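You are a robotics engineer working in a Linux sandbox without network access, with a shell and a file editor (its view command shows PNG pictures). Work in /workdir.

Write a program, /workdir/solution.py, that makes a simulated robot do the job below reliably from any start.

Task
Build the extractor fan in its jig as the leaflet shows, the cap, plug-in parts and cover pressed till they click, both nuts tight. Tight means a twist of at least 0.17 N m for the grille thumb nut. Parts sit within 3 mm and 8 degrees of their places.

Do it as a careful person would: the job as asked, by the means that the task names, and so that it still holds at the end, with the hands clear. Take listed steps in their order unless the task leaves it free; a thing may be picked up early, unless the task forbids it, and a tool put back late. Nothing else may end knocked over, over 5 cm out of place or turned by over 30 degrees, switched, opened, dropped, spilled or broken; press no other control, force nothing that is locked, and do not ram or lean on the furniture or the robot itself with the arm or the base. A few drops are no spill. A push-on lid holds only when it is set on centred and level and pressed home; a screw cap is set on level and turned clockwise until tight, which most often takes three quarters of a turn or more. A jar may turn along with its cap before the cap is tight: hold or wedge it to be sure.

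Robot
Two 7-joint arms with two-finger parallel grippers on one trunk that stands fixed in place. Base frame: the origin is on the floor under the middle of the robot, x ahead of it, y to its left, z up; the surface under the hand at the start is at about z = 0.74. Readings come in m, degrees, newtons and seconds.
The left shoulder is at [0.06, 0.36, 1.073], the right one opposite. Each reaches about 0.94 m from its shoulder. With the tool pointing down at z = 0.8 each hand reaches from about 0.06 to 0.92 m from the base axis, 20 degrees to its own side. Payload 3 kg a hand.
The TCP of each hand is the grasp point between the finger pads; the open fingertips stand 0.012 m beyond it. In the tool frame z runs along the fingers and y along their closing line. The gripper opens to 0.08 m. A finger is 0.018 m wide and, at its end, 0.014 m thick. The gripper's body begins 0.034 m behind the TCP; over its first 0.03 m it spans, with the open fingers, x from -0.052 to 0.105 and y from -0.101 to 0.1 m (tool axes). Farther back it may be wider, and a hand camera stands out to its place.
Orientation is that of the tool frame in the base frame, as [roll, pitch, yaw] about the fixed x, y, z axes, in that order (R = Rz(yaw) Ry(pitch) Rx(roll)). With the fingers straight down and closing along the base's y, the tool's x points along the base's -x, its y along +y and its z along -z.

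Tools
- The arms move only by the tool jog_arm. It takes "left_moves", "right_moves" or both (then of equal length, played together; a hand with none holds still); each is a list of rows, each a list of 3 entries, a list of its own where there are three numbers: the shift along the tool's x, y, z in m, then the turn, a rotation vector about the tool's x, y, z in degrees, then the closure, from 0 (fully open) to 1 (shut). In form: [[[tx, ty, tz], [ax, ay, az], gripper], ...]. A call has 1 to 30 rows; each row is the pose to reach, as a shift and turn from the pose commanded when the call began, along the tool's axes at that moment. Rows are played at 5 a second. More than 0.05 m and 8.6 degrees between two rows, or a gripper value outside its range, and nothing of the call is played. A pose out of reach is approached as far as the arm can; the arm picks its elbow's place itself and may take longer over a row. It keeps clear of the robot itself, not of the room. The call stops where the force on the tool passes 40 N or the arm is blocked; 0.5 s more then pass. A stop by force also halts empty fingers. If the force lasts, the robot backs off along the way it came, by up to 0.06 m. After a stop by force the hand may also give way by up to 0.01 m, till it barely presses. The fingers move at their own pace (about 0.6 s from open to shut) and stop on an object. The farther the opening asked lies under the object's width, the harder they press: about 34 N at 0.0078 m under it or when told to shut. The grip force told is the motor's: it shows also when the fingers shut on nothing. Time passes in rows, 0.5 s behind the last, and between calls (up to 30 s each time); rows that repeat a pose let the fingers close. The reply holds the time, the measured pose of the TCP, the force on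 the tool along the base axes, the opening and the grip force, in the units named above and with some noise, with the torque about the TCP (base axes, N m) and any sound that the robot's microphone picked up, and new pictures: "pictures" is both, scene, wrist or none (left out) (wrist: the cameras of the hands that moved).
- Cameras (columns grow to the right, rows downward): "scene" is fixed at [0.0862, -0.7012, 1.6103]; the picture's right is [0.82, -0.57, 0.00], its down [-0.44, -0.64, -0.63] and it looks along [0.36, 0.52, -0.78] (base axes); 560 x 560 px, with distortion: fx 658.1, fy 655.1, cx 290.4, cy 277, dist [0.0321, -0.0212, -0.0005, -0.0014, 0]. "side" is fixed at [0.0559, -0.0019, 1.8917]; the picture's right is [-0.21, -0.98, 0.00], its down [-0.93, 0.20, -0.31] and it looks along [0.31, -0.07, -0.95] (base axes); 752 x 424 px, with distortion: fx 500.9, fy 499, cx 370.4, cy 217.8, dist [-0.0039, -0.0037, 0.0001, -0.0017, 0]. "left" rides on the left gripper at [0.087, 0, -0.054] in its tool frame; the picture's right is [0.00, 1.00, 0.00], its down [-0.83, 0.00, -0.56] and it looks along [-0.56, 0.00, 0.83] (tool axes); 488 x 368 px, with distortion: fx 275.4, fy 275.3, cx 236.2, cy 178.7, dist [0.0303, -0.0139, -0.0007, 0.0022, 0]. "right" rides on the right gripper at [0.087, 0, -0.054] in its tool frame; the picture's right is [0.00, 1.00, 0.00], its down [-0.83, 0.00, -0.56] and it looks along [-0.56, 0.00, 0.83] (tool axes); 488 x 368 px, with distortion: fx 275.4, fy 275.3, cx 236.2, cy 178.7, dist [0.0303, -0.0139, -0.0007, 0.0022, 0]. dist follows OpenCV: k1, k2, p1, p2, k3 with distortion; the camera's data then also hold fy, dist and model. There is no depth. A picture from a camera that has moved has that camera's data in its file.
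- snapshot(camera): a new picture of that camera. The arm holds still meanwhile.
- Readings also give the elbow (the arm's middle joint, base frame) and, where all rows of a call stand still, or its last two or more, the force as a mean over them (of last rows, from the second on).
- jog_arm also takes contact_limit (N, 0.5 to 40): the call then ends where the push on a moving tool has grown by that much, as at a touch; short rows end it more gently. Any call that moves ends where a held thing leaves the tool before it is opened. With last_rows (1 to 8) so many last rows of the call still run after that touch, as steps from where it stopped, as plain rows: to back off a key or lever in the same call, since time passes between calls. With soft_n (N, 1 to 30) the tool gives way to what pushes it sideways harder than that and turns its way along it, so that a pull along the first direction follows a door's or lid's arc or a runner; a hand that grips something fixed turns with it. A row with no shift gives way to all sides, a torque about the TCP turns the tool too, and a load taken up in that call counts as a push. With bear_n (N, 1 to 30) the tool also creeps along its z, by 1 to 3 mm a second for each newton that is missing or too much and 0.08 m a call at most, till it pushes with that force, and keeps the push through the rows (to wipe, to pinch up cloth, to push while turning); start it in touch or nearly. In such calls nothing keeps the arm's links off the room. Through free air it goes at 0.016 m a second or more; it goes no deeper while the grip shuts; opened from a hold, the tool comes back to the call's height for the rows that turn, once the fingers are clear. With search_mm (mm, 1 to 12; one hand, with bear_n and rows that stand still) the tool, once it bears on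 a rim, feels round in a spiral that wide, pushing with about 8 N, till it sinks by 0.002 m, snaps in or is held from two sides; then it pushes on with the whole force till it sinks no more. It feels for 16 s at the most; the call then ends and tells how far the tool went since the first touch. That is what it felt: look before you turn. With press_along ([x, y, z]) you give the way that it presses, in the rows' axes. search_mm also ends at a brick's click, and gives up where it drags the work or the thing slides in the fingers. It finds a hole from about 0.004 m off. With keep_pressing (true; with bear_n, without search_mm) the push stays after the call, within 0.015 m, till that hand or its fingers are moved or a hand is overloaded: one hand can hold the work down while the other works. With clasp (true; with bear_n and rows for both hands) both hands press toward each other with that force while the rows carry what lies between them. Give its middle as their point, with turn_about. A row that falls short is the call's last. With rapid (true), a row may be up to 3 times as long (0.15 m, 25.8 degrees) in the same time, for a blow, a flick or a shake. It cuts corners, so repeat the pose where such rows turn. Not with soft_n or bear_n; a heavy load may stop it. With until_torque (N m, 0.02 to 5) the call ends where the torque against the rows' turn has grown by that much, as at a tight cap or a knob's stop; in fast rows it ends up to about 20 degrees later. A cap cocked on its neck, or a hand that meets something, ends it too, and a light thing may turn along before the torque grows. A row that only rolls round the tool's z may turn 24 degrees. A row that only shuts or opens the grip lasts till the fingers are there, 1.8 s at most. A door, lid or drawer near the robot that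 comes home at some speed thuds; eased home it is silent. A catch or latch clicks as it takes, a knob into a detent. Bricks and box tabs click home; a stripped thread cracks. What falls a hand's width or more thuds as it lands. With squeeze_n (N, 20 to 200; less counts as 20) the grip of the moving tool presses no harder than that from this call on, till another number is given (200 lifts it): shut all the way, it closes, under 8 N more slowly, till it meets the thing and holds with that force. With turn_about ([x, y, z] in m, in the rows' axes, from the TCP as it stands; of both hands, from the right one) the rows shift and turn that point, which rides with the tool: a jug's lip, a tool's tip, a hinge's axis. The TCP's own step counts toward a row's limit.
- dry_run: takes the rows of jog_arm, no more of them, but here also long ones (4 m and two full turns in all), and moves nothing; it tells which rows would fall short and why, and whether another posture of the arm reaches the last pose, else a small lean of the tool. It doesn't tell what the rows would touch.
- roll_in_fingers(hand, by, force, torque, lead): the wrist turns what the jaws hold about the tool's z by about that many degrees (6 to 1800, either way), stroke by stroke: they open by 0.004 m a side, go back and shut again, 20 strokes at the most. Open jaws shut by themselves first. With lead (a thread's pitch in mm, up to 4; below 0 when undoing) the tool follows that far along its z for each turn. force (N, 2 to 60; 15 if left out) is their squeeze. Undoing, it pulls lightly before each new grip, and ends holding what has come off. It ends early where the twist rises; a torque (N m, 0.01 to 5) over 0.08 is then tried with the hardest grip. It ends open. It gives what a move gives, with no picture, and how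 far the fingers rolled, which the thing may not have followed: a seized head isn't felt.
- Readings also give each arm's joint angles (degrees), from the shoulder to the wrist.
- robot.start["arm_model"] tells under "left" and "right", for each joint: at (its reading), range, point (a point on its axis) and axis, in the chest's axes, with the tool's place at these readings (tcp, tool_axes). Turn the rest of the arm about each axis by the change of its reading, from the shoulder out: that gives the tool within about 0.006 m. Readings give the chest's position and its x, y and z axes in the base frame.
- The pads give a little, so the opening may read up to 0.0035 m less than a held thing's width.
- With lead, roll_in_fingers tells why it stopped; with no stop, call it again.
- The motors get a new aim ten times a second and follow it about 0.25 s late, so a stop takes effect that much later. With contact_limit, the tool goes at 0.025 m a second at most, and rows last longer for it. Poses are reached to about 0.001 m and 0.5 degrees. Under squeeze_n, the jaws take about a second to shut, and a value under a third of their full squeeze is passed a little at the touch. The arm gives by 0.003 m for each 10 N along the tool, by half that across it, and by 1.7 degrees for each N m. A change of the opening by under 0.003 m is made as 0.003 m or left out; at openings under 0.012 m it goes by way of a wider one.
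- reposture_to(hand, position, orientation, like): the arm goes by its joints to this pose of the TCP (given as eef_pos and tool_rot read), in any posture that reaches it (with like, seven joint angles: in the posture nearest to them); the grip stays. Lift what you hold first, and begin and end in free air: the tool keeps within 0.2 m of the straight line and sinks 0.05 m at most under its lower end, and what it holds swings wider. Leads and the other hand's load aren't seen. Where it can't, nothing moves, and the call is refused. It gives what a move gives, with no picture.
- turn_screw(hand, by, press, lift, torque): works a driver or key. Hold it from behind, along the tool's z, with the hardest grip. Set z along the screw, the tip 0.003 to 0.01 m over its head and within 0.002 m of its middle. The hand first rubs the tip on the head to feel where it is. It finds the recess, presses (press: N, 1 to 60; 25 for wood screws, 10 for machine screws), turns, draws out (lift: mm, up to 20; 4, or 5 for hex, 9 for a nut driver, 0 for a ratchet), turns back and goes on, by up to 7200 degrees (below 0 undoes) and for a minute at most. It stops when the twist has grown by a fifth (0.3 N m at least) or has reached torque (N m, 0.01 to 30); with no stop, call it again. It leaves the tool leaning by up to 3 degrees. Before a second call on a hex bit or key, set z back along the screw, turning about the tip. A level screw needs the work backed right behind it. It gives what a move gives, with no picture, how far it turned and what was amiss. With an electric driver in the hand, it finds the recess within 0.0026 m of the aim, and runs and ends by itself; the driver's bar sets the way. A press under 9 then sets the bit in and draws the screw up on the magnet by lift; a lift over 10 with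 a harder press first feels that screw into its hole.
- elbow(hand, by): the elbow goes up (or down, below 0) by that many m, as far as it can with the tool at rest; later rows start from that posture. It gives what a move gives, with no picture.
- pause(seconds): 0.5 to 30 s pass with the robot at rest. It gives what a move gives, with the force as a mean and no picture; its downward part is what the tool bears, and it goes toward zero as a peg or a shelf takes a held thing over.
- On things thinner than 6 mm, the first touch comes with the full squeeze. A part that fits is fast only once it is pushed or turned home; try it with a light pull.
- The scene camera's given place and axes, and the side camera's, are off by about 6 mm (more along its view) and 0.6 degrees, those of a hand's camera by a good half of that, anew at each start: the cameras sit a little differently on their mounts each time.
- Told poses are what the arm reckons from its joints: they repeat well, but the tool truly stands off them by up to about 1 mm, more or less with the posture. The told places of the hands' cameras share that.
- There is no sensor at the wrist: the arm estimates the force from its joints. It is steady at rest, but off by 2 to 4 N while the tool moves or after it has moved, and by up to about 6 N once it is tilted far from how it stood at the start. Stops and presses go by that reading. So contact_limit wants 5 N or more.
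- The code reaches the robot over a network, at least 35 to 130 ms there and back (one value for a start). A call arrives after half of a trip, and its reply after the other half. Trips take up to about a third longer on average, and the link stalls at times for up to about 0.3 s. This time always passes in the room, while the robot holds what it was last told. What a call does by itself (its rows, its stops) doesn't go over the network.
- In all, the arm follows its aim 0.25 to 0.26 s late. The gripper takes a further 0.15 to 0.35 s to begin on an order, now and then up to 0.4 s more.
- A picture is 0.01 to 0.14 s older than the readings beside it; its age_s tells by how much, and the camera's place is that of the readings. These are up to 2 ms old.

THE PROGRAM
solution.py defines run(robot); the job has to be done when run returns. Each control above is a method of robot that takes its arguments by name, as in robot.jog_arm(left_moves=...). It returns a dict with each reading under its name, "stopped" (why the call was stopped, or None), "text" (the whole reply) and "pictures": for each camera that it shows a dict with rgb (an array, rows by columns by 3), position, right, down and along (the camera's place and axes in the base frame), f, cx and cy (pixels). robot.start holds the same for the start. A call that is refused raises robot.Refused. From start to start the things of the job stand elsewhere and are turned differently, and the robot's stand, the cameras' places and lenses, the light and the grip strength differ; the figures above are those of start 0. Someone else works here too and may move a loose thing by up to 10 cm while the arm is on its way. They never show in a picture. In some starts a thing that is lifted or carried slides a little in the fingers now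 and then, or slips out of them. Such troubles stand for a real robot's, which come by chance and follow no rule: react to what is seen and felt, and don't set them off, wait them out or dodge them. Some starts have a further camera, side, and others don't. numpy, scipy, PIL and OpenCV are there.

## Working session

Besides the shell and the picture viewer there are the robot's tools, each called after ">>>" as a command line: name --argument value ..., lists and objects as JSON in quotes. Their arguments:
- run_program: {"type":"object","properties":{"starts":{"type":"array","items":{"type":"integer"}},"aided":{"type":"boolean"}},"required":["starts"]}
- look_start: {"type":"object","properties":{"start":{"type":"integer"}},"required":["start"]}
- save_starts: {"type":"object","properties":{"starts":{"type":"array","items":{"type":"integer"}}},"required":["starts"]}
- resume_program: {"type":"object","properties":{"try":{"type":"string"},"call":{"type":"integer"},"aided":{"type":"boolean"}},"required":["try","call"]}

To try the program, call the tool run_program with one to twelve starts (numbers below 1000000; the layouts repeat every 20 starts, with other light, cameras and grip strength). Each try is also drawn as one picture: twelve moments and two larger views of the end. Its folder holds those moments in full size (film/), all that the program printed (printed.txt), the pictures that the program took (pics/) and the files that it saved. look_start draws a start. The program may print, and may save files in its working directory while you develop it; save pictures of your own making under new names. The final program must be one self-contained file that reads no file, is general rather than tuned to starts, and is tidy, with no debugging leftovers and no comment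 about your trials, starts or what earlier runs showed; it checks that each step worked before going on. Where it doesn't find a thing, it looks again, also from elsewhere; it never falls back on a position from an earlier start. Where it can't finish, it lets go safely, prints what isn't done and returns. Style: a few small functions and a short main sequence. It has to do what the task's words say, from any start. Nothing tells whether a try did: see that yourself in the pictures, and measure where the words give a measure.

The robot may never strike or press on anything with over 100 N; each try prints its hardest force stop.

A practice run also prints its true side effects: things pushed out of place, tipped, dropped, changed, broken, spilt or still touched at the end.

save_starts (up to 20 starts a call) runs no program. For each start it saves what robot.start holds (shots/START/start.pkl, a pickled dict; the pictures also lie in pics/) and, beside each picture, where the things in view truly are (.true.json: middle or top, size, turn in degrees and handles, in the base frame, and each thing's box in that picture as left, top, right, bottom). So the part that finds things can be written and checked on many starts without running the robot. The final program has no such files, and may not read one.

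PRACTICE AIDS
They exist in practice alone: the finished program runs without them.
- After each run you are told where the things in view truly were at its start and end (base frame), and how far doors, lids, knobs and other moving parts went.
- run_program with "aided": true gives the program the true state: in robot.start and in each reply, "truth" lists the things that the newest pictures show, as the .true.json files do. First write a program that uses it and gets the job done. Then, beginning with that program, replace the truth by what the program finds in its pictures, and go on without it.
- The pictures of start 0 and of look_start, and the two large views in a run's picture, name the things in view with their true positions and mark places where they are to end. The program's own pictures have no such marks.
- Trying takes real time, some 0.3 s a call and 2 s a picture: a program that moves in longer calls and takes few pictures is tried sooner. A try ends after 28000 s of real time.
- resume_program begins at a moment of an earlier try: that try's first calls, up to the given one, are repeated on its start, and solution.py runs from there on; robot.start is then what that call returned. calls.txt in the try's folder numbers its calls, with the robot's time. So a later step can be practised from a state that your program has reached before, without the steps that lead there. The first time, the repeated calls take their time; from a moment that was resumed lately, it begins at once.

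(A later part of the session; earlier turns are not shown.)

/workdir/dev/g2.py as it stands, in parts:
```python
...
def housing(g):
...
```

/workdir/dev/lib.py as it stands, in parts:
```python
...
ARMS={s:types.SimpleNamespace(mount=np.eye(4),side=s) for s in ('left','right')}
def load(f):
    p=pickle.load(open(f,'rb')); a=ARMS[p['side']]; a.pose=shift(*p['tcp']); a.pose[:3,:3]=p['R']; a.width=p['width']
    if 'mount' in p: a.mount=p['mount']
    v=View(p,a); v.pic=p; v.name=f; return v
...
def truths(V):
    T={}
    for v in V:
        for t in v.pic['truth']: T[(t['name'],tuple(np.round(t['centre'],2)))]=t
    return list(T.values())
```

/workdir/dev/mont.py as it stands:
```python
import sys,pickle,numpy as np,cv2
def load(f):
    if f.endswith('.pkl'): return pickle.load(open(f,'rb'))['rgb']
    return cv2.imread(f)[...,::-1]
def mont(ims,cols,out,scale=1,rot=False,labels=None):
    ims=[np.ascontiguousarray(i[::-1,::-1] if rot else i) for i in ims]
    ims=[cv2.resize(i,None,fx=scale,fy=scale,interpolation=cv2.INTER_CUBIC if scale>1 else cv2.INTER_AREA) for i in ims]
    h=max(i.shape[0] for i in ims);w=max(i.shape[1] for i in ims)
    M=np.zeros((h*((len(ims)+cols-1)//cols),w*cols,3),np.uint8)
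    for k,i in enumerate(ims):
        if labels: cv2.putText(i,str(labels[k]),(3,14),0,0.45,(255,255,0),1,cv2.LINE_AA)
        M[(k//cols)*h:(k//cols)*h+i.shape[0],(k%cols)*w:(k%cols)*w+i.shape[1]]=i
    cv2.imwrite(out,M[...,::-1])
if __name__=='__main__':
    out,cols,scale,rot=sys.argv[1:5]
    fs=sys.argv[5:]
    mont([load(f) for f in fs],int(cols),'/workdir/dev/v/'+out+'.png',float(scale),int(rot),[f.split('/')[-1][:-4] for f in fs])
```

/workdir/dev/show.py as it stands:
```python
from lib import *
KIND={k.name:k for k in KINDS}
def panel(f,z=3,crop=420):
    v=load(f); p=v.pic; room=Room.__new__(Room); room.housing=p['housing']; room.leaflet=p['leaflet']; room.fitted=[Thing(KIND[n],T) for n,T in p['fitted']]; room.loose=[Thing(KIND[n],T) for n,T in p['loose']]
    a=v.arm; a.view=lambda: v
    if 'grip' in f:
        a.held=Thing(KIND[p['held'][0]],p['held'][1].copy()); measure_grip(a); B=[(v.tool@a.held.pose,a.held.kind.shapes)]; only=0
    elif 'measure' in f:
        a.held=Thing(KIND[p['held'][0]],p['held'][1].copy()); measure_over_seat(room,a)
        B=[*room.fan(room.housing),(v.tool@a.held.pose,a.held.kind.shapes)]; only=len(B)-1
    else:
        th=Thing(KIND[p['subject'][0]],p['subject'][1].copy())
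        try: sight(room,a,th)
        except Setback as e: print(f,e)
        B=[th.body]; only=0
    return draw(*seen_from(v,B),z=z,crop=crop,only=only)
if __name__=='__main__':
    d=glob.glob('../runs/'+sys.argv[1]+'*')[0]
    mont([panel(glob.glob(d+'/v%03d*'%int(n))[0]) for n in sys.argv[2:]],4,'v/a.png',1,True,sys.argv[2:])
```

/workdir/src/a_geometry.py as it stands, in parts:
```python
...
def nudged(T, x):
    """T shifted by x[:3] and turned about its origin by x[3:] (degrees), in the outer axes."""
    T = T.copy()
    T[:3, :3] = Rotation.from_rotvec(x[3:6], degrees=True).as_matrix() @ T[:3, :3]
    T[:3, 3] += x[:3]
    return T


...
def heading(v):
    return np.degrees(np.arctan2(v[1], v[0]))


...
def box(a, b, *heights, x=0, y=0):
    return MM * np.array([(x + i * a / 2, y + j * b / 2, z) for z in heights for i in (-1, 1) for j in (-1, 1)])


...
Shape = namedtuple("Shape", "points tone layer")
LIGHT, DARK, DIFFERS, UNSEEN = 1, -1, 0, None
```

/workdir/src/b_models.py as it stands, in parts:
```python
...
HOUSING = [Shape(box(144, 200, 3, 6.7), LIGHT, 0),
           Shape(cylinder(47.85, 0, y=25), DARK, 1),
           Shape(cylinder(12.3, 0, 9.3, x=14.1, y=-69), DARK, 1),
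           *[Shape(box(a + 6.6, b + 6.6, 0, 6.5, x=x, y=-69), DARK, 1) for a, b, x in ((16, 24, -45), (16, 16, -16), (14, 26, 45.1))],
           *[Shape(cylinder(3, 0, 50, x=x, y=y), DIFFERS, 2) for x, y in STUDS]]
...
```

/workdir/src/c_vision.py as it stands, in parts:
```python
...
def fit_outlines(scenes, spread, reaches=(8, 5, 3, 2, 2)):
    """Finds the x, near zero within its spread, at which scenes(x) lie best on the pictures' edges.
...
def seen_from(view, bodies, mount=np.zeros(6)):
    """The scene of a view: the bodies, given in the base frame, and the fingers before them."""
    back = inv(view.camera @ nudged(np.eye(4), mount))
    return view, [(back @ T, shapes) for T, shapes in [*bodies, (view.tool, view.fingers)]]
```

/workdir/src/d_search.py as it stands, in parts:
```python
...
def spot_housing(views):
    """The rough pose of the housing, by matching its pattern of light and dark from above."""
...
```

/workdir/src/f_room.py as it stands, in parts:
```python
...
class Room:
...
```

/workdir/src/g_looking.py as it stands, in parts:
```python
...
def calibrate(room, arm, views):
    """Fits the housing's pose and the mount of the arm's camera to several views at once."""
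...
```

```bash
cd /workdir && grep -v "   \. " runs/023_start31/log.txt | cut -c1-330 | head -50
```

```text
  43.2 CAL right 5 (array([ 0.37,  0.56,  0.02,  0.  ,  0.  , -0.06,  3.59,  0.02,  1.18, -0.41, -0.39,  0.1 ]), array([0.86, 0.  ])) [495.37  -0.44 813.02]
  43.2 CAL left 5 (array([-1.41, -1.54,  0.01,  0.  ,  0.  , -0.02, -1.39, -1.32, -1.16, -0.07,  0.12, -0.02]), array([0.85, 0.  ])) [493.96  -1.98 813.03]
  43.2 PLAN look_round_housing 1 left [461.51  -7.7  942.5 ] twist -83 pitch 30 ease 1.00 
  48.0 PLAN look_round_housing 1 left [511.64  15.7  925.03] twist -53 pitch -0 ease 1.00 
  51.3 PLAN look_round_housing 1 left [493.96  51.16 914.74] twist -10 pitch -15 ease 1.00 
  54.5 PLAN look_round_housing 1 left [476.28  15.7  925.03] twist 40 pitch -0 ease 1.00 
  57.6 PLAN look_round_housing 1 left [468.96  -1.98 925.03] twist 87 pitch -0 ease 1.00 
  60.4 PLAN look_round_housing 1 left [477.89 -21.13 925.03] twist 137 pitch -0 ease 0.50 
  63.3 CAL left 6 (array([ 0.49,  0.78, -0.19,  0.  ,  0.  ,  0.1 ,  0.22,  1.05,  0.28,  0.03,  0.01,  0.06]), array([0.89, 0.  ])) [494.45  -1.2  812.83]
  68.3 PLAN look_round_housing 1 right [462.     4.53 942.3 ] twist 83 pitch 30 ease 1.00 
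  75.6 PLAN look_round_housing 1 right [512.13 -18.87 924.83] twist 53 pitch -0 ease 1.00 
  79.0 PLAN look_round_housing 1 right [494.45 -54.33 914.55] twist 10 pitch -15 ease 1.00 
  82.1 PLAN look_round_housing 1 right [476.77 -18.87 924.83] twist -39 pitch -0 ease 1.00 
  85.3 PLAN look_round_housing 1 right [469.45  -1.2  924.83] twist -86 pitch -0 ease 1.00 
  88.1 PLAN look_round_housing 1 right [478.38  17.96 924.83] twist -137 pitch -0 ease 0.51 
  91.1 CAL right 6 (array([ 0.68,  1.11,  0.6 ,  0.  ,  0.  ,  0.43, -1.63, -1.88,  0.53, -0.33,  0.33, -0.4 ]), array([0.9, 0. ])) [495.13  -0.09 813.43]
  91.1 STOCK 13 clutter [[0.91, -0.1]] [('grille', 0.356, 0.254, 1), ('wiring cover', 0.614, -0.386, 1), ('impeller', 0.32, -0.012, 1), ('motor', 0.498, 0.194, 1), ('terminal block', 0.593, -0.15, 0), ('timer module', 0.426, -0.21, 0), ('damp sensor', 0.468, -0.138, 0), ('thumb nut', 0.37, -0.137, 1), ('thumb nut', 0.527, -0.192
  91.1 PART motor
  91.1 PLAN fetch 96 right [497.74 193.97 800.43] twist -7 pitch -0 ease 1.00 then ease 1.00 twist -86
 107.6 SIGHT v023 motor like [0.54 0.54 0.4 ] hit 0.83 fit [ 0.03 -0.73  0.  ] moved [1.35 1.14] err [ 0.1 -0.9  0.4] yaw -89.0 tilt 0
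 112.8 GRIP v024 motor [-0.23 -0.44  0.  ] hit 0.61 err [ 0.1 -0.7  0.4] yaw -89.0 tilt 0
 119.1 HAND v025 motor housing [ 0.21 -0.17  0.53  0.12] held [ 0.12  0.08 -2.62 -0.05  0.96  0.  ] hits 0.7 0.79 err [-1.9 -0.5  2.8] yaw -178.0 tilt 0
 140.9 HOME motor clicked False
 140.9 PART impeller
 140.9 PLAN fetch 96 right [320.31 -11.51 769.93] twist -98 pitch -0 ease 1.00 then ease 1.00 twist -86
 145.9 SIGHT v026 impeller like [0.66] hit 1.0 fit [ 2.25 -0.03  0.  ] moved [-0.83  1.49] err [-0.5 -0.   0. ] yaw -121.0 tilt 0
 151.1 GRIP v027 impeller [ 0.22 -0.04  0.  ] hit 0.61 err [-0.7  1.   0. ] yaw -121.0 tilt 0
 155.8 HAND v028 impeller housing [ 0.69 -0.06 -0.49 -0.18] held [ 0.07  0.11 -0.03 -0.02 -1.55  0.  ] hits 0.9 1.0 err [0.5 0.7 0.6] yaw -121.0 tilt 0
 179.9 HOME impeller clicked False
 179.9 PART shaft cap
 184.6 PLAN fetch 96 left [487.74 333.31 755.43] twist 49 pitch -0 ease 1.00 then ease 1.00 twist 83
 189.5 SIGHT v029 shaft cap like [0.91] hit 1.0 fit [-0.66 -0.11  0.  ] moved [-0.04  1.46] err [-1.3 -1.2  0.4] yaw 68.0 tilt 0
 194.6 GRIP v030 shaft cap [ 1.68 -0.15  0.  ] hit 0.58 err [-3.  -0.2  0.4] yaw 68.0 tilt 0
 199.8 HAND v031 shaft cap housing [-0.99 -1.29 -0.48 -0.35] held [-0.01 -0.05 -0.23  0.01 -0.04  0.  ] hits 0.9 0.42 err [-2.7  0.1  1. ] yaw 68.0 tilt 0
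 225.6 HOME shaft cap clicked True
 225.6 PART damp sensor
 225.6 PLAN fetch 2 None 
 225.6 PLAN fetch 2 None 
 225.6 PLAN fetch 40 None 
 225.6 SETBACK Setback no hand gets at the damp sensor
 275.0 STOCK 10 clutter [[0.92, -0.08]] [('grille', 0.356, 0.254, 1), ('wiring cover', 0.615, -0.386, 1), ('terminal block', 0.593, -0.151, 0), ('timer module', 0.427, -0.211, 0), ('damp sensor', 0.468, -0.138, 0), ('thumb nut', 0.37, -0.137, 1), ('thumb nut', 0.527, -0.192, 1), ('capacitor', 0.401, -0.402, 1), ('spacer', 0.59, 
 275.0 PART damp sensor
 275.0 PLAN fetch 2 None 
 275.0 PLAN fetch 2 None 
 275.0 PLAN fetch 40 None 
 275.0 SETBACK Setback no hand gets at the damp sensor
 333.0 STOCK 10 clutter [[0.92, -0.09]] [('grille', 0.356, 0.254, 1), ('wiring cover', 0.615, -0.386, 1), ('terminal block', 0.593, -0.151, 0), ('timer module', 0.426, -0.21, 0), ('damp sensor', 0.468, -0.137, 0), ('thumb nut', 0.371, -0.137, 1), ('thumb nut', 0.528, -0.192, 1), ('capacitor', 0.402, -0.402, 1), ('spacer', 0.364,
 333.0 PART damp sensor
 333.0 PLAN fetch 2 None 
 333.0 PLAN fetch 2 None 
```

View /workdir/runs/023_start31/film.png

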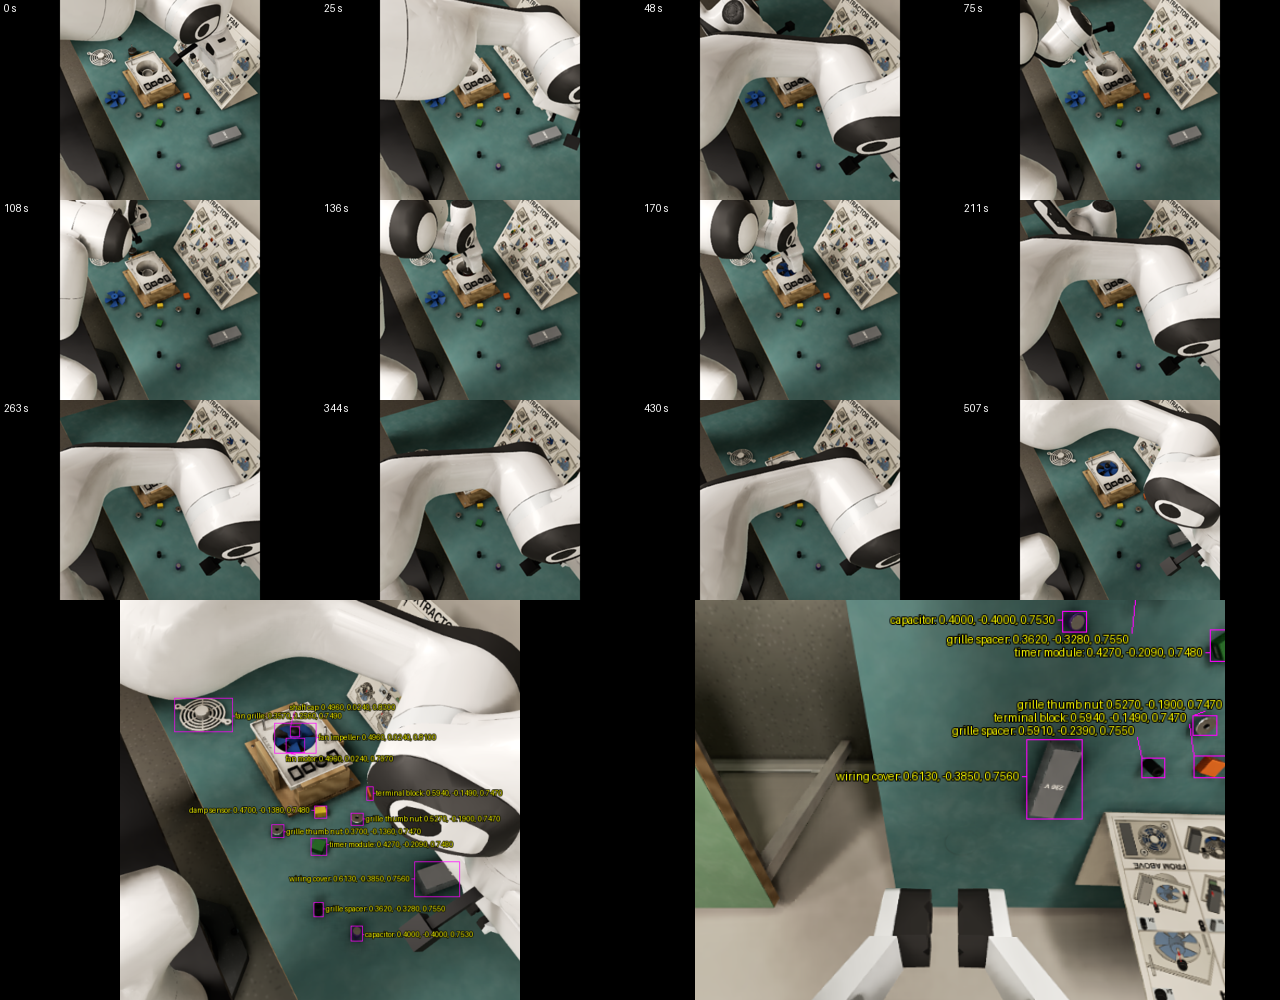

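```bash
cd /workdir && grep -n "SETBACK Setback the right hand fell" -B12 runs/023_start30/log.txt | cut -c1-380; grep -v "   \. " runs/023_start30/log.txt | cut -c1-250 | sed -n 78,100p; grep -n "force" runs/023_start3[01]/log.txt | cut -c1-400 | head
```

```text
158- 228.0    . r go<press_home<press_home     [546.   26.1 858.8] [180.0, -0.1, -179.7] w0.0 F [-1.3, 1.7, -2.1] miss [ 0.1 -0.3 -0.1] q [ 48  29 -10 111   8  40  33] 
159- 229.6    . r feel<press_home<press_home   [546.1  26.2 849.6] [-179.9, -0.2, -179.7] w0.0 F [-3.1, 2.1, 1.1] miss [ 0.2 -0.2  4.7] q [ 48  30 -10 111   8  39  33] stopped in row 5 (right hand): the force on the tool changed by as much as was asked; the commanded pose now lies on the row's line, as far along as the tool got
160- 231.8    . r stay<bear<press_home         [547.3  26.9 849.7] [179.8, 0.1, -179.7] w0.0 F [-9.5, -3.9, 29.7] miss [1.4 0.5 0.1] q [ 48  31 -10 111   8  39  33] 
161- 234.0    . r stay<ease_off<press_home     [546.   26.6 849.4] [180.0, -0.1, -179.7] w0.0 F [-2.1, 3.2, 0.0] miss [ 0.1  0.2 -0.2] q [ 48  30 -10 111   8  39  33] 
162- 235.1    . r go<press_home<press_home     [546.1  26.2 868.9] [180.0, -0.1, -179.6] w0.0 F [-0.8, 2.6, -2.3] miss [ 0.2 -0.2  0. ] q [ 48  28 -10 112   7  41  33] 
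163- 235.1 HOME shaft cap clicked True
164- 235.1 PART damp sensor
165- 235.1 PLAN fetch 2 None 
166- 235.1 PLAN fetch 2 right [ 346.31 -232.65  756.39] twist -43 pitch -30 ease 0.64 
167- 236.5    . r go<route<approach            [545.9  26.3 869.7] [180.0, -0.1, -179.6] w26.0 F [-1.3, 3.0, -2.6] miss [-0.1 -0.1  0.4] q [ 48  28 -10 111   7  41  33] 
168- 240.3    . r go<route<approach            [ 345.5 -231.8  869.2] [-180.0, 30.2, -154.5] w26.0 F [-0.6, 3.6, -0.5] miss [-0.8  0.9 -0.1] q [150  39 -96 172 126  26 -87] 
169- 241.3    . r go<route<approach            [ 346.5 -232.5  833.7] [-179.9, 30.0, -154.5] w26.0 F [-2.1, 2.1, -0.5] miss [ 0.2  0.2 32.3] q [137  41 -82 170 136  31 -94] right hand out of reach, approached as far as the arm can: row 2 (row 2: the arm would meet the robot's body; short by 0.032 m and 0.0 degrees)
170: 241.3 SETBACK Setback the right hand fell short
 468.6 HOME timer module clicked True
 468.6 PART terminal block
 468.6 PLAN fetch 2 right [ 480.65 -363.58  755.99] twist -126 pitch -30 ease 0.83 
 475.6 SIGHT v056 terminal block like [0.5  0.47 0.37] hit 0.2 fit [ 0.09 -0.17 -1.37] moved [0. 0.] err [-0.   1.4 -0.2] yaw 9.0 tilt 90
 475.6 SETBACK Setback the terminal block is not where it was
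 520.1 STOCK 8 clutter [[0.95, -0.04]] [('grille', 0.702, 0.303, 1), ('wiring cover', 0.564, -0.237, 1), ('terminal block', 0.482, -0.372, 0), ('thumb nut', 0.666, -0.094, 1), ('thumb nut', 0.396, -0.273, 1), ('capacitor', 0.392, 0.049, 1), ('spacer'
 520.1 PART terminal block
 530.6 PLAN fetch 2 right [ 480.55 -363.08  755.99] twist -125 pitch -30 ease 0.86 
 535.0 SIGHT v067 terminal block like [0.5  0.5  0.37] hit 0.24 fit [ 0.42  0.44 -0.47] moved [0. 0.] err [ 0.1  1.9 -0.6] yaw 9.0 tilt 90
 535.0 SETBACK Setback the terminal block is not where it was
 582.5 STOCK 8 clutter [[0.96, -0.04]] [('grille', 0.702, 0.303, 1), ('wiring cover', 0.564, -0.237, 1), ('terminal block', 0.482, -0.373, 0), ('thumb nut', 0.666, -0.094, 1), ('thumb nut', 0.396, -0.273, 1), ('capacitor', 0.391, 0.049, 1), ('spacer'
 582.5 PART terminal block
 593.1 PLAN fetch 2 right [ 480.66 -363.53  755.99] twist -125 pitch -30 ease 0.85 
 597.7 SIGHT v078 terminal block like [0.48 0.48 0.34] hit 0.18 fit [ 0.05 -0.12 -0.78] moved [0. 0.] err [ 0.1  1.5 -0.6] yaw 9.0 tilt 90
 597.7 SETBACK Setback the terminal block is not where it was
 642.2 STOCK 8 clutter [[0.96, -0.04]] [('grille', 0.702, 0.303, 1), ('wiring cover', 0.565, -0.238, 1), ('terminal block', 0.482, -0.372, 0), ('thumb nut', 0.666, -0.094, 1), ('thumb nut', 0.396, -0.274, 1), ('capacitor', 0.391, 0.047, 1), ('spacer'
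 642.2 PART terminal block
 652.6 PLAN fetch 2 right [ 480.78 -363.04  755.99] twist -125 pitch -30 ease 0.85 
 657.0 SIGHT v089 terminal block like [0.5  0.5  0.36] hit 0.21 fit [ 0.44 -0.07 -2.21] moved [0. 0.] err [ 0.2  2.  -0.6] yaw 9.0 tilt 90
 657.0 SETBACK Setback the terminal block is not where it was
 701.5 STOCK 8 clutter [[0.96, -0.04]] [('grille', 0.702, 0.303, 1), ('wiring cover', 0.564, -0.237, 1), ('terminal block', 0.482, -0.372, 0), ('thumb nut', 0.666, -0.094, 1), ('thumb nut', 0.396, -0.273, 1), ('capacitor', 0.391, 0.048, 1), ('spacer'
 701.5 PART terminal block
 712.2 PLAN fetch 2 right [ 480.77 -363.12  755.99] twist -126 pitch -30 ease 0.81 
runs/023_start30/log.txt:85: 128.3    . l feel<set_in                  [546.3  25.6 837.8] [179.7, 0.5, -180.0] w6.0 F [1.1, 0.6, -1.2] miss [ 0.4  0.1 20.7] q [ 61  30 -27 118  22  36  20] stopped in row 4 (left hand): the force on the tool changed by as much as was asked; the commanded pose now lies on the row's line, as far along as the tool got
runs/023_start30/log.txt:93: 141.9    . l feel<press_home<press_home   [545.3  24.7 843.8] [180.0, 0.0, 179.9] w0.0 F [0.8, 0.9, 0.6] miss [0.7 0.  4.5] q [ 60  30 -26 118  21  37  20] stopped in row 5 (left hand): the force on the tool changed by as much as was asked; the commanded pose now lies on the row's line, as far along as the tool got
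runs/023_start30/log.txt:118: 173.3    . r feel<set_in                  [546.4  25.8 855.9] [-179.9, -0.8, -179.6] w26.9 F [-0.1, 2.3, -0.7] miss [ 0.2 -0.3 33.7] q [ 49  30 -11 111   9  41  32] stopped in row 5 (right hand): the force on the tool changed by as much as was asked; the commanded pose now lies on the row's line, as far along as the tool got
runs/023_start30/log.txt:126: 186.6    . r feel<press_home<press_home   [545.9  26.7 835.4] [179.9, -0.3, -179.7] w9.9 F [-0.1, 1.6, 0.3] miss [0.2 0.2 4.7] q [ 48  32 -10 111   9  38  32] stopped in row 5 (right hand): the force on the tool changed by as much as was asked; the commanded pose now lies on the row's line, as far along as the tool got
runs/023_start30/log.txt:150: 214.0    . r feel<set_in                  [545.8  26.5 839.1] [-179.9, 0.0, 179.9] w18.9 F [-1.1, 2.7, 0.1] miss [-0.   0.1  5.7] q [ 48  32 -10 111   9  38  33] stopped in row 6 (right hand): the force on the tool changed by as much as was asked; the commanded pose now lies on the row's line, as far along as the tool got
runs/023_start30/log.txt:159: 229.6    . r feel<press_home<press_home   [546.1  26.2 849.6] [-179.9, -0.2, -179.7] w0.0 F [-3.1, 2.1, 1.1] miss [ 0.2 -0.2  4.7] q [ 48  30 -10 111   8  39  33] stopped in row 5 (right hand): the force on the tool changed by as much as was asked; the commanded pose now lies on the row's line, as far along as the tool got
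runs/023_start30/log.txt:214: 317.9    . r feel<set_down<fetch          [ 407.6 -475.   761.5] [-179.7, -51.9, 89.6] w15.2 F [-4.2, 2.7, 0.1] miss [-0.4  0.   2.9] q [ 24  52 -56 134  76  94  -1] stopped in row 10 (right hand): the force on the tool changed by as much as was asked; the commanded pose now lies on the row's line, as far along as the tool got
runs/023_start30/log.txt:234: 343.5    . r feel<set_in                  [528.6 -67.7 844.5] [-179.8, -0.2, -179.2] w15.0 F [-0.2, 2.3, -1.8] miss [ 0.1 -0.1 10.5] q [ 91  42 -59 123  52  47  -3] stopped in row 4 (right hand): the force on the tool changed by as much as was asked; the commanded pose now lies on the row's line, as far along as the tool got
runs/023_start30/log.txt:235: 345.0    . r stay<bear<set_in             [529.3 -67.8 836.5] [-179.9, -0.1, -179.2] w15.0 F [-1.2, 1.1, 1.4] miss [ 0.8 -0.2 -8. ] q [ 90  42 -58 123  53  46  -4] heard: snap | stopped in row 5 (right hand): the force on the tool passed its limit at 41 N (the readings are from after the stop); the commanded pose is now the measured one
runs/023_start30/log.txt:242: 356.4    . r feel<press_home<press_home   [529.4 -67.3 849.2] [180.0, -0.1, -179.2] w0.0 F [-2.1, 3.0, -1.2] miss [-0.   0.2  4.3] q [ 90  40 -59 123  50  46  -2] stopped in row 5 (right hand): the force on the tool changed by as much as was asked; the commanded pose now lies on the row's line, as far along as the tool got
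```

```bash
cd /workdir/dev && python show.py 023_start30 54 55 56 67 49 53 31 30
```

```text
../runs/023_start30/v056_sight.pkl the terminal block is not where it was
../runs/023_start30/v067_sight.pkl the terminal block is not where it was
```

View /workdir/dev/v/a.png

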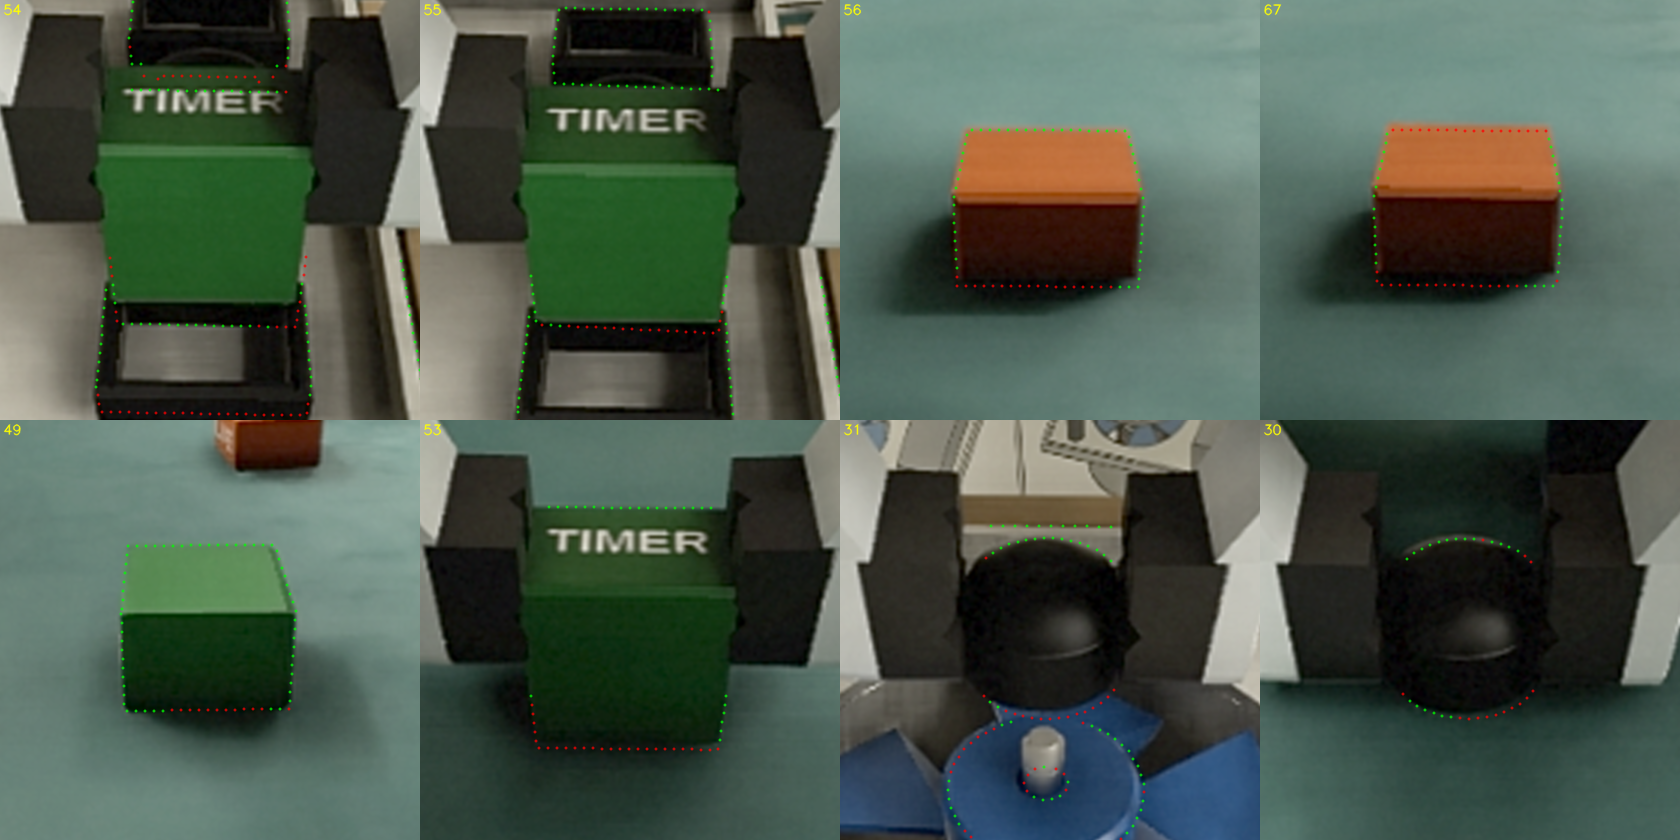

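```bash
cd /workdir/dev && cat > d8.py <<'E'
from show import *
d=glob.glob('../runs/'+sys.argv[1]+'*')[0]
mont([panel(glob.glob(d+'/v%03d*'%int(n))[0],z=2,crop=None) for n in sys.argv[2:]],2,'v/a.png',1,True,sys.argv[2:])
E
python d8.py 023_start30 54 55 46 31; sed -n '/v054/,/HOME timer/p' ../runs/023_start30/log.txt | cut -c1-330
```

```text
 426.4 HAND v054 timer module housing [ 2.14 -0.07 -0.55 -0.54] held [ 0.08  0.02  2.56 -0.01  0.34  0.79] hits 0.71 0.7 err [-1.2  0.6 -2.9] yaw -90.0 tilt 0
 427.6    . r go<set_in                    [502.8 -67.4 850.3] [-180.0, 0.6, -179.5] w23.0 F [-1.8, 2.3, -1.6] miss [-0.4 -0.3 -0.1] q [ 97  39 -62 128  52  44  -2] 
 429.1    . r feel<set_in                  [503.  -67.  844.6] [180.0, 0.5, -179.7] w23.0 F [-1.8, 2.3, -0.1] miss [-0.2  0.1  9.7] q [ 96  40 -61 128  53  44  -2] stopped in row 4 (right hand): the force on the tool changed by as much as was asked; the commanded pose now lies on the row's line, as far along as the tool got
 431.3    . r stay<bear<set_in             [503.8 -66.6 844.6] [179.9, 0.7, -179.7] w23.0 F [-10.4, 1.0, 30.4] miss [0.6 0.5 0. ] q [ 96  40 -61 128  53  44  -2] 
 433.6    . r stay<ease_off<shove          [502.9 -66.9 844.7] [180.0, 0.5, -179.7] w23.0 F [-1.8, 1.9, 0.1] miss [-0.3  0.2  0.1] q [ 96  39 -61 128  52  44  -2] 
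 436.1    . r shove<set_in                 [504.5 -66.3 844.4] [179.9, 0.8, -179.7] w23.0 F [-3.4, 2.8, 3.7] miss [ 1.3  0.8 19.7] q [ 95  39 -60 128  52  43  -2] stopped in row 10 (right hand): the force on the tool passed its limit at 48 N (the readings are from after the stop); the commanded pose is now the measured one
 438.3    . r stay<ease_off<set_in         [504.7 -66.7 844.4] [179.9, 0.8, -179.8] w23.0 F [-2.0, 0.9, 1.7] miss [ 0.2 -0.4  0. ] q [ 95  39 -60 128  52  43  -2] 
 439.5    . r go<set_in                    [503.1 -68.  856.1] [179.9, 0.3, -179.7] w23.0 F [-0.6, 2.5, -3.2] miss [-0.1 -0.9 -1.3] q [ 96  38 -62 128  50  44  -1] 
 440.3    . r stay<view<measure_over_seat  [503.1 -67.9 856. ] [179.9, 0.3, -179.7] w23.0 F [-0.7, 2.5, -3.2] miss [-0.1 -0.6 -1.1] q [ 96  38 -62 128  50  44  -1] 
 440.3 HAND v055 timer module housing [ 0.31 -0.08 -0.08  0.07] held [-0.05  0.11 -3.32 -0.02 -0.17  2.19] hits 0.77 0.62 err [-1.2  1.3  0.9] yaw -90.0 tilt 0
 441.7    . r go<set_in                    [503.5 -67.7 846.4] [180.0, 0.3, -177.5] w23.0 F [-2.1, 2.6, -1.2] miss [-0.1 -0.4 -0.6] q [ 95  38 -60 128  51  43  -3] 
 443.0    . r feel<set_in                  [503.4 -67.4 844.6] [180.0, 0.3, -177.4] w23.0 F [-1.3, 2.5, -0.1] miss [-0.2 -0.1 13.1] q [ 94  38 -60 128  51  43  -3] stopped in row 3 (right hand): the force on the tool changed by as much as was asked; the commanded pose now lies on the row's line, as far along as the tool got
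 445.2    . r stay<bear<set_in             [504.1 -67.  844.5] [179.9, 0.5, -177.5] w23.0 F [-10.7, 0.0, 31.1] miss [ 0.5  0.3 -0.1] q [ 94  38 -59 128  51  42  -3] 
 447.5    . r stay<ease_off<set_in         [503.2 -67.4 844.4] [179.9, 0.3, -177.4] w23.0 F [-2.3, 1.3, 1.7] miss [-0.4 -0.1 -0.2] q [ 94  38 -59 128  51  42  -3] 
 451.9    . r stay<set_in                  [500.9 -67.8 836.3] [179.9, 0.2, -178.2] w23.0 F [-1.7, 0.8, -0.3] miss [-2.7 -0.5 -8.1] q [ 93  38 -58 128  51  42  -3] the right tool went since the first touch: [-0.0025, -0.0002, -0.008] | heard: snap | stopped in row 3 (right hand): it sank and bears again, or is held from two side
 454.1    . r stay<ease_off<set_in         [501.  -67.7 836.3] [179.9, 0.2, -178.2] w23.0 F [-2.5, -0.2, 2.0] miss [0.1 0.1 0. ] q [ 93  38 -57 128  51  42  -3] 
 456.3    . r stay<ease_off<set_in         [501.  -67.7 836.3] [179.9, 0.2, -178.2] w23.0 F [-2.9, -0.2, 2.3] miss [0. 0. 0.] q [ 93  38 -57 128  51  42  -3] 
 458.0    . r stay<set_fingers<let_go      [500.9 -67.8 835.3] [179.9, 0.2, -178.2] w28.1 F [-1.4, 0.2, -0.7] miss [-0.1 -0.1 -1. ] q [ 93  38 -57 128  51  42  -3] 
 459.0    . r go<press_home<press_home     [501.2 -67.8 859.4] [179.9, 0.2, -178.2] w28.1 F [-0.4, 2.2, -2.9] miss [ 0.2 -0.1 -0.9] q [ 96  35 -61 129  48  43   0] 
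 460.7    . r stay<set_fingers<press_home  [501.3 -68.  859.3] [179.9, 0.2, -178.2] w0.0 F [-0.5, 2.2, -2.8] miss [ 0.2 -0.3 -0.8] q [ 96  35 -61 129  48  43   0] 
 461.5    . r go<press_home<press_home     [502.8 -66.5 857.7] [179.9, 0.2, -178.2] w0.0 F [-1.7, 2.6, -2.2] miss [ 0.5  0.7 -0.6] q [ 95  36 -60 128  48  43  -1] 
 463.1    . r feel<press_home<press_home   [502.5 -67.1 849.3] [179.9, 0.2, -178.2] w0.0 F [-0.4, 2.6, -1.0] miss [0.2 0.1 5. ] q [ 94  36 -59 128  49  42  -1] stopped in row 5 (right hand): the force on the tool changed by as much as was asked; the commanded pose now lies on the row's line, as far along as the tool got
 465.4    . r stay<bear<press_home         [502.7 -67.1 849.1] [179.9, -0.1, -178.2] w0.0 F [-9.8, -1.9, 31.4] miss [ 0.4  0.1 -0.2] q [ 93  36 -58 128  48  43  -1] 
 467.6    . r stay<ease_off<press_home     [502.6 -67.1 849.2] [-179.9, -0.1, -178.2] w0.0 F [-1.1, 1.8, 1.9] miss [ 0.3  0.1 -0.1] q [ 94  36 -59 128  48  42  -1] 
 468.6    . r go<press_home<press_home     [502.4 -66.7 866.7] [-179.9, -0.1, -178.2] w0.0 F [-0.4, 1.5, -3.0] miss [ 0.1  0.5 -1.6] q [ 96  34 -61 128  45  44   1] 
 468.6 HOME timer module clicked True
```

View /workdir/dev/v/a.png

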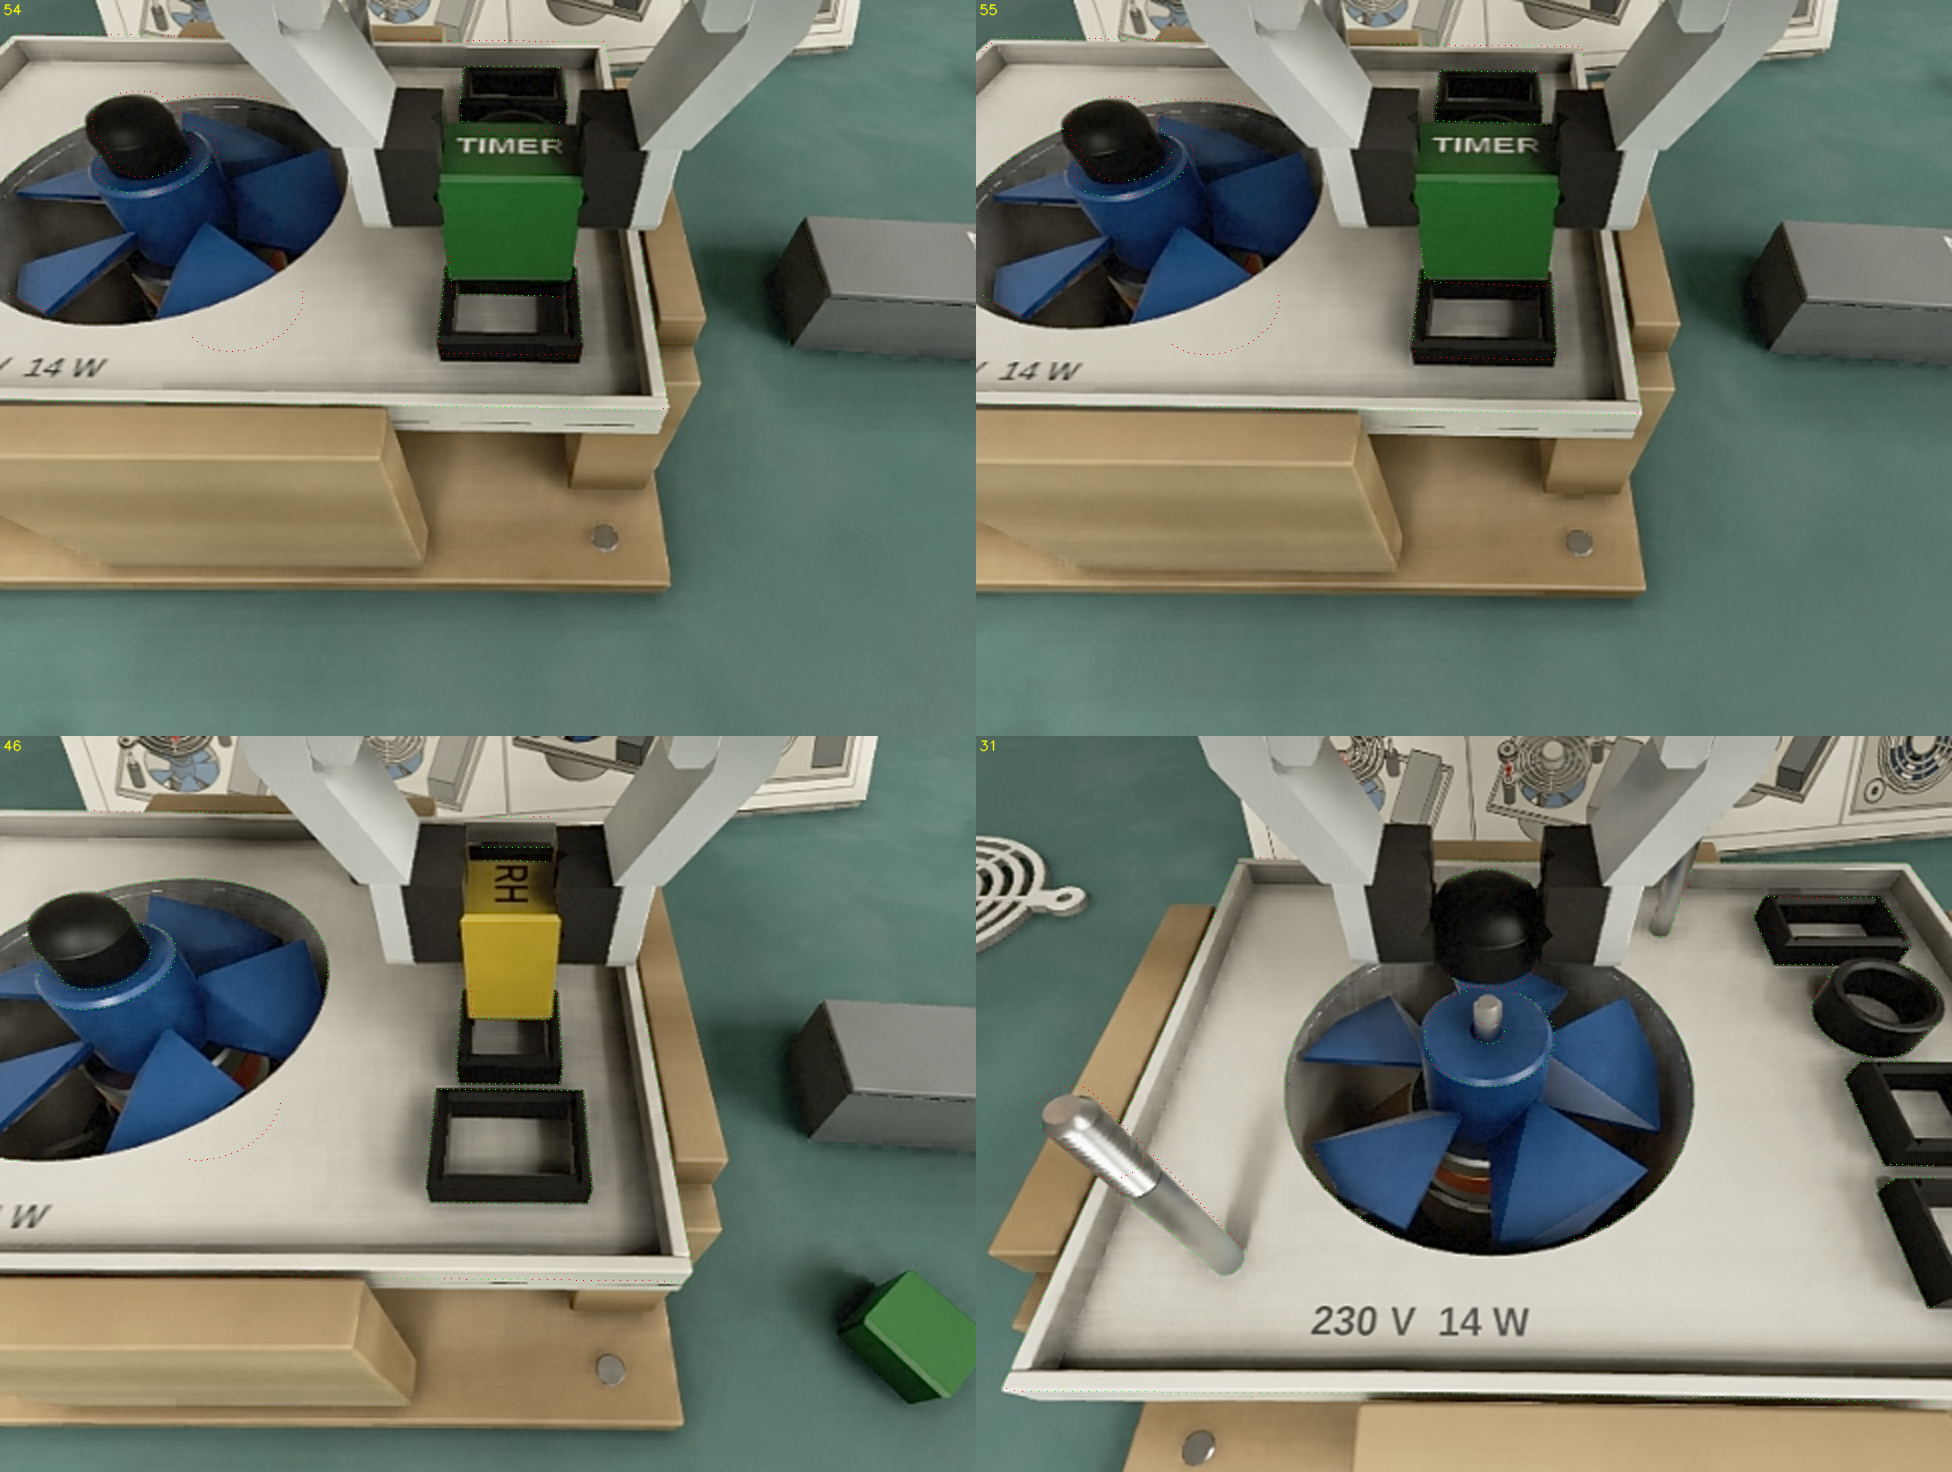

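```bash
cd /workdir/dev && cat > d9.py <<'E'
from lib import *
import multiprocessing as mp
cv2.setNumThreads(1)
def one(d):
    out=[]
    V=[load(f) for f in sorted(glob.glob(d+'/S_*.pkl'))]; T=truths(V)
    h=[t for t in T if 'housing' in t['name']][0]['centre']
    C={a.side:[load(f) for f in sorted(glob.glob(d+f'/C_{a.side}*.pkl'))] for a in ARMS.values()}
    H0=spot_housing(V)
    for var in VARS:
        HOUSING[0]=var[0]; HOUSING[1]=var[1]
        for a in ARMS.values(): a.mount=np.eye(4)
        room=Room.__new__(Room); room.fitted=[]; room.housing=H0
        for a in ARMS.values(): calibrate(room,a,[v for v in V if v.arm is a])
        r=[]
        for a in ARMS.values():
            calibrate(room,a,C[a.side])
            # per-view scatter of the housing
            xs=[];hs=[]
            for v in C[a.side]:
                x,hit=fit_outlines(lambda x:[seen_from(v,[(nudged(room.housing,x),HOUSING)])],[.001,.001,.0003,0,0,.5],(6,4,3,2,2)); xs.append(x[:3]*1e3); hs.append(hit[0])
            r.append(np.r_[(room.housing[:3,3]-[h[0],h[1],.813])*1e3,heading(room.housing[:,0]),np.sqrt(np.mean(np.square(xs),0)),np.mean(hs),a.mount[:3,3]*1e3])
        out.append(r)
    return out
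B=HOUSING[1]
VARS=[(Shape(box(144,200,3,6.7),LIGHT,0),B),(Shape(box(144,200,6.7),LIGHT,0),B),(Shape(box(144,200,7),LIGHT,0),B),(Shape(box(144,200,-4,7),LIGHT,0),B),(Shape(box(144,200,6),LIGHT,0),B)]
if __name__=='__main__':
    with mp.Pool(2) as p: R=np.array(p.map(one,sorted(glob.glob('../runs/01[67]_start*'))))
    for k in range(len(VARS)):
        for s in (0,1): print(k,s,'mean',R[:,k,s].mean(0),'sd',R[:,k,s].std(0)[[0,1,2,3,8,9,10]])
E
OMP_NUM_THREADS=1 python d9.py
```

```text
0 0 mean [-0.28  0.08  0.12  0.13  0.11  0.69  0.17  0.91 -0.62  0.45 -0.39] sd [0.83 0.69 0.58 0.37 2.1  1.91 4.08]
0 1 mean [ 0.11 -0.02  0.41  0.07  0.14  0.11  0.17  0.91  1.53  0.13 -0.  ] sd [0.5  0.57 0.46 0.3  1.88 2.15 4.86]
1 0 mean [-0.3   0.06  0.22  0.18  0.09  0.12  0.16  0.96 -0.68  0.43 -0.48] sd [0.83 0.69 0.57 0.36 2.09 1.92 4.08]
1 1 mean [ 0.09 -0.02  0.42  0.07  0.11  0.08  0.17  0.95  1.56  0.2   0.01] sd [0.49 0.57 0.45 0.29 1.88 2.12 4.87]
2 0 mean [-0.3   0.05  0.01  0.16  0.09  0.11  0.16  0.96 -0.65  0.49 -0.49] sd [0.83 0.7  0.57 0.36 2.09 1.94 4.08]
2 1 mean [ 0.09 -0.02  0.24  0.07  0.11  0.09  0.18  0.95  1.54  0.19 -0.02] sd [0.49 0.57 0.44 0.28 1.91 2.11 4.87]
3 0 mean [-0.28  0.06  0.    0.15  0.1   0.12  0.16  0.92 -0.65  0.42 -0.51] sd [0.83 0.7  0.57 0.36 2.09 1.94 4.07]
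3 1 mean [ 0.1  -0.02  0.31  0.06  0.12  0.09  0.17  0.92  1.57  0.08 -0.14] sd [0.51 0.58 0.45 0.28 1.92 2.14 4.85]
4 0 mean [-0.34  0.05  0.72  0.2   0.09  0.13  0.15  0.95 -0.74  0.34 -0.46] sd [0.82 0.69 0.54 0.34 2.11 1.86 4.1 ]
4 1 mean [ 0.07 -0.02  0.94  0.13  0.1   0.09  0.16  0.95  1.53  0.37 -0.  ] sd [0.49 0.56 0.46 0.31 1.83 2.16 4.85]
```

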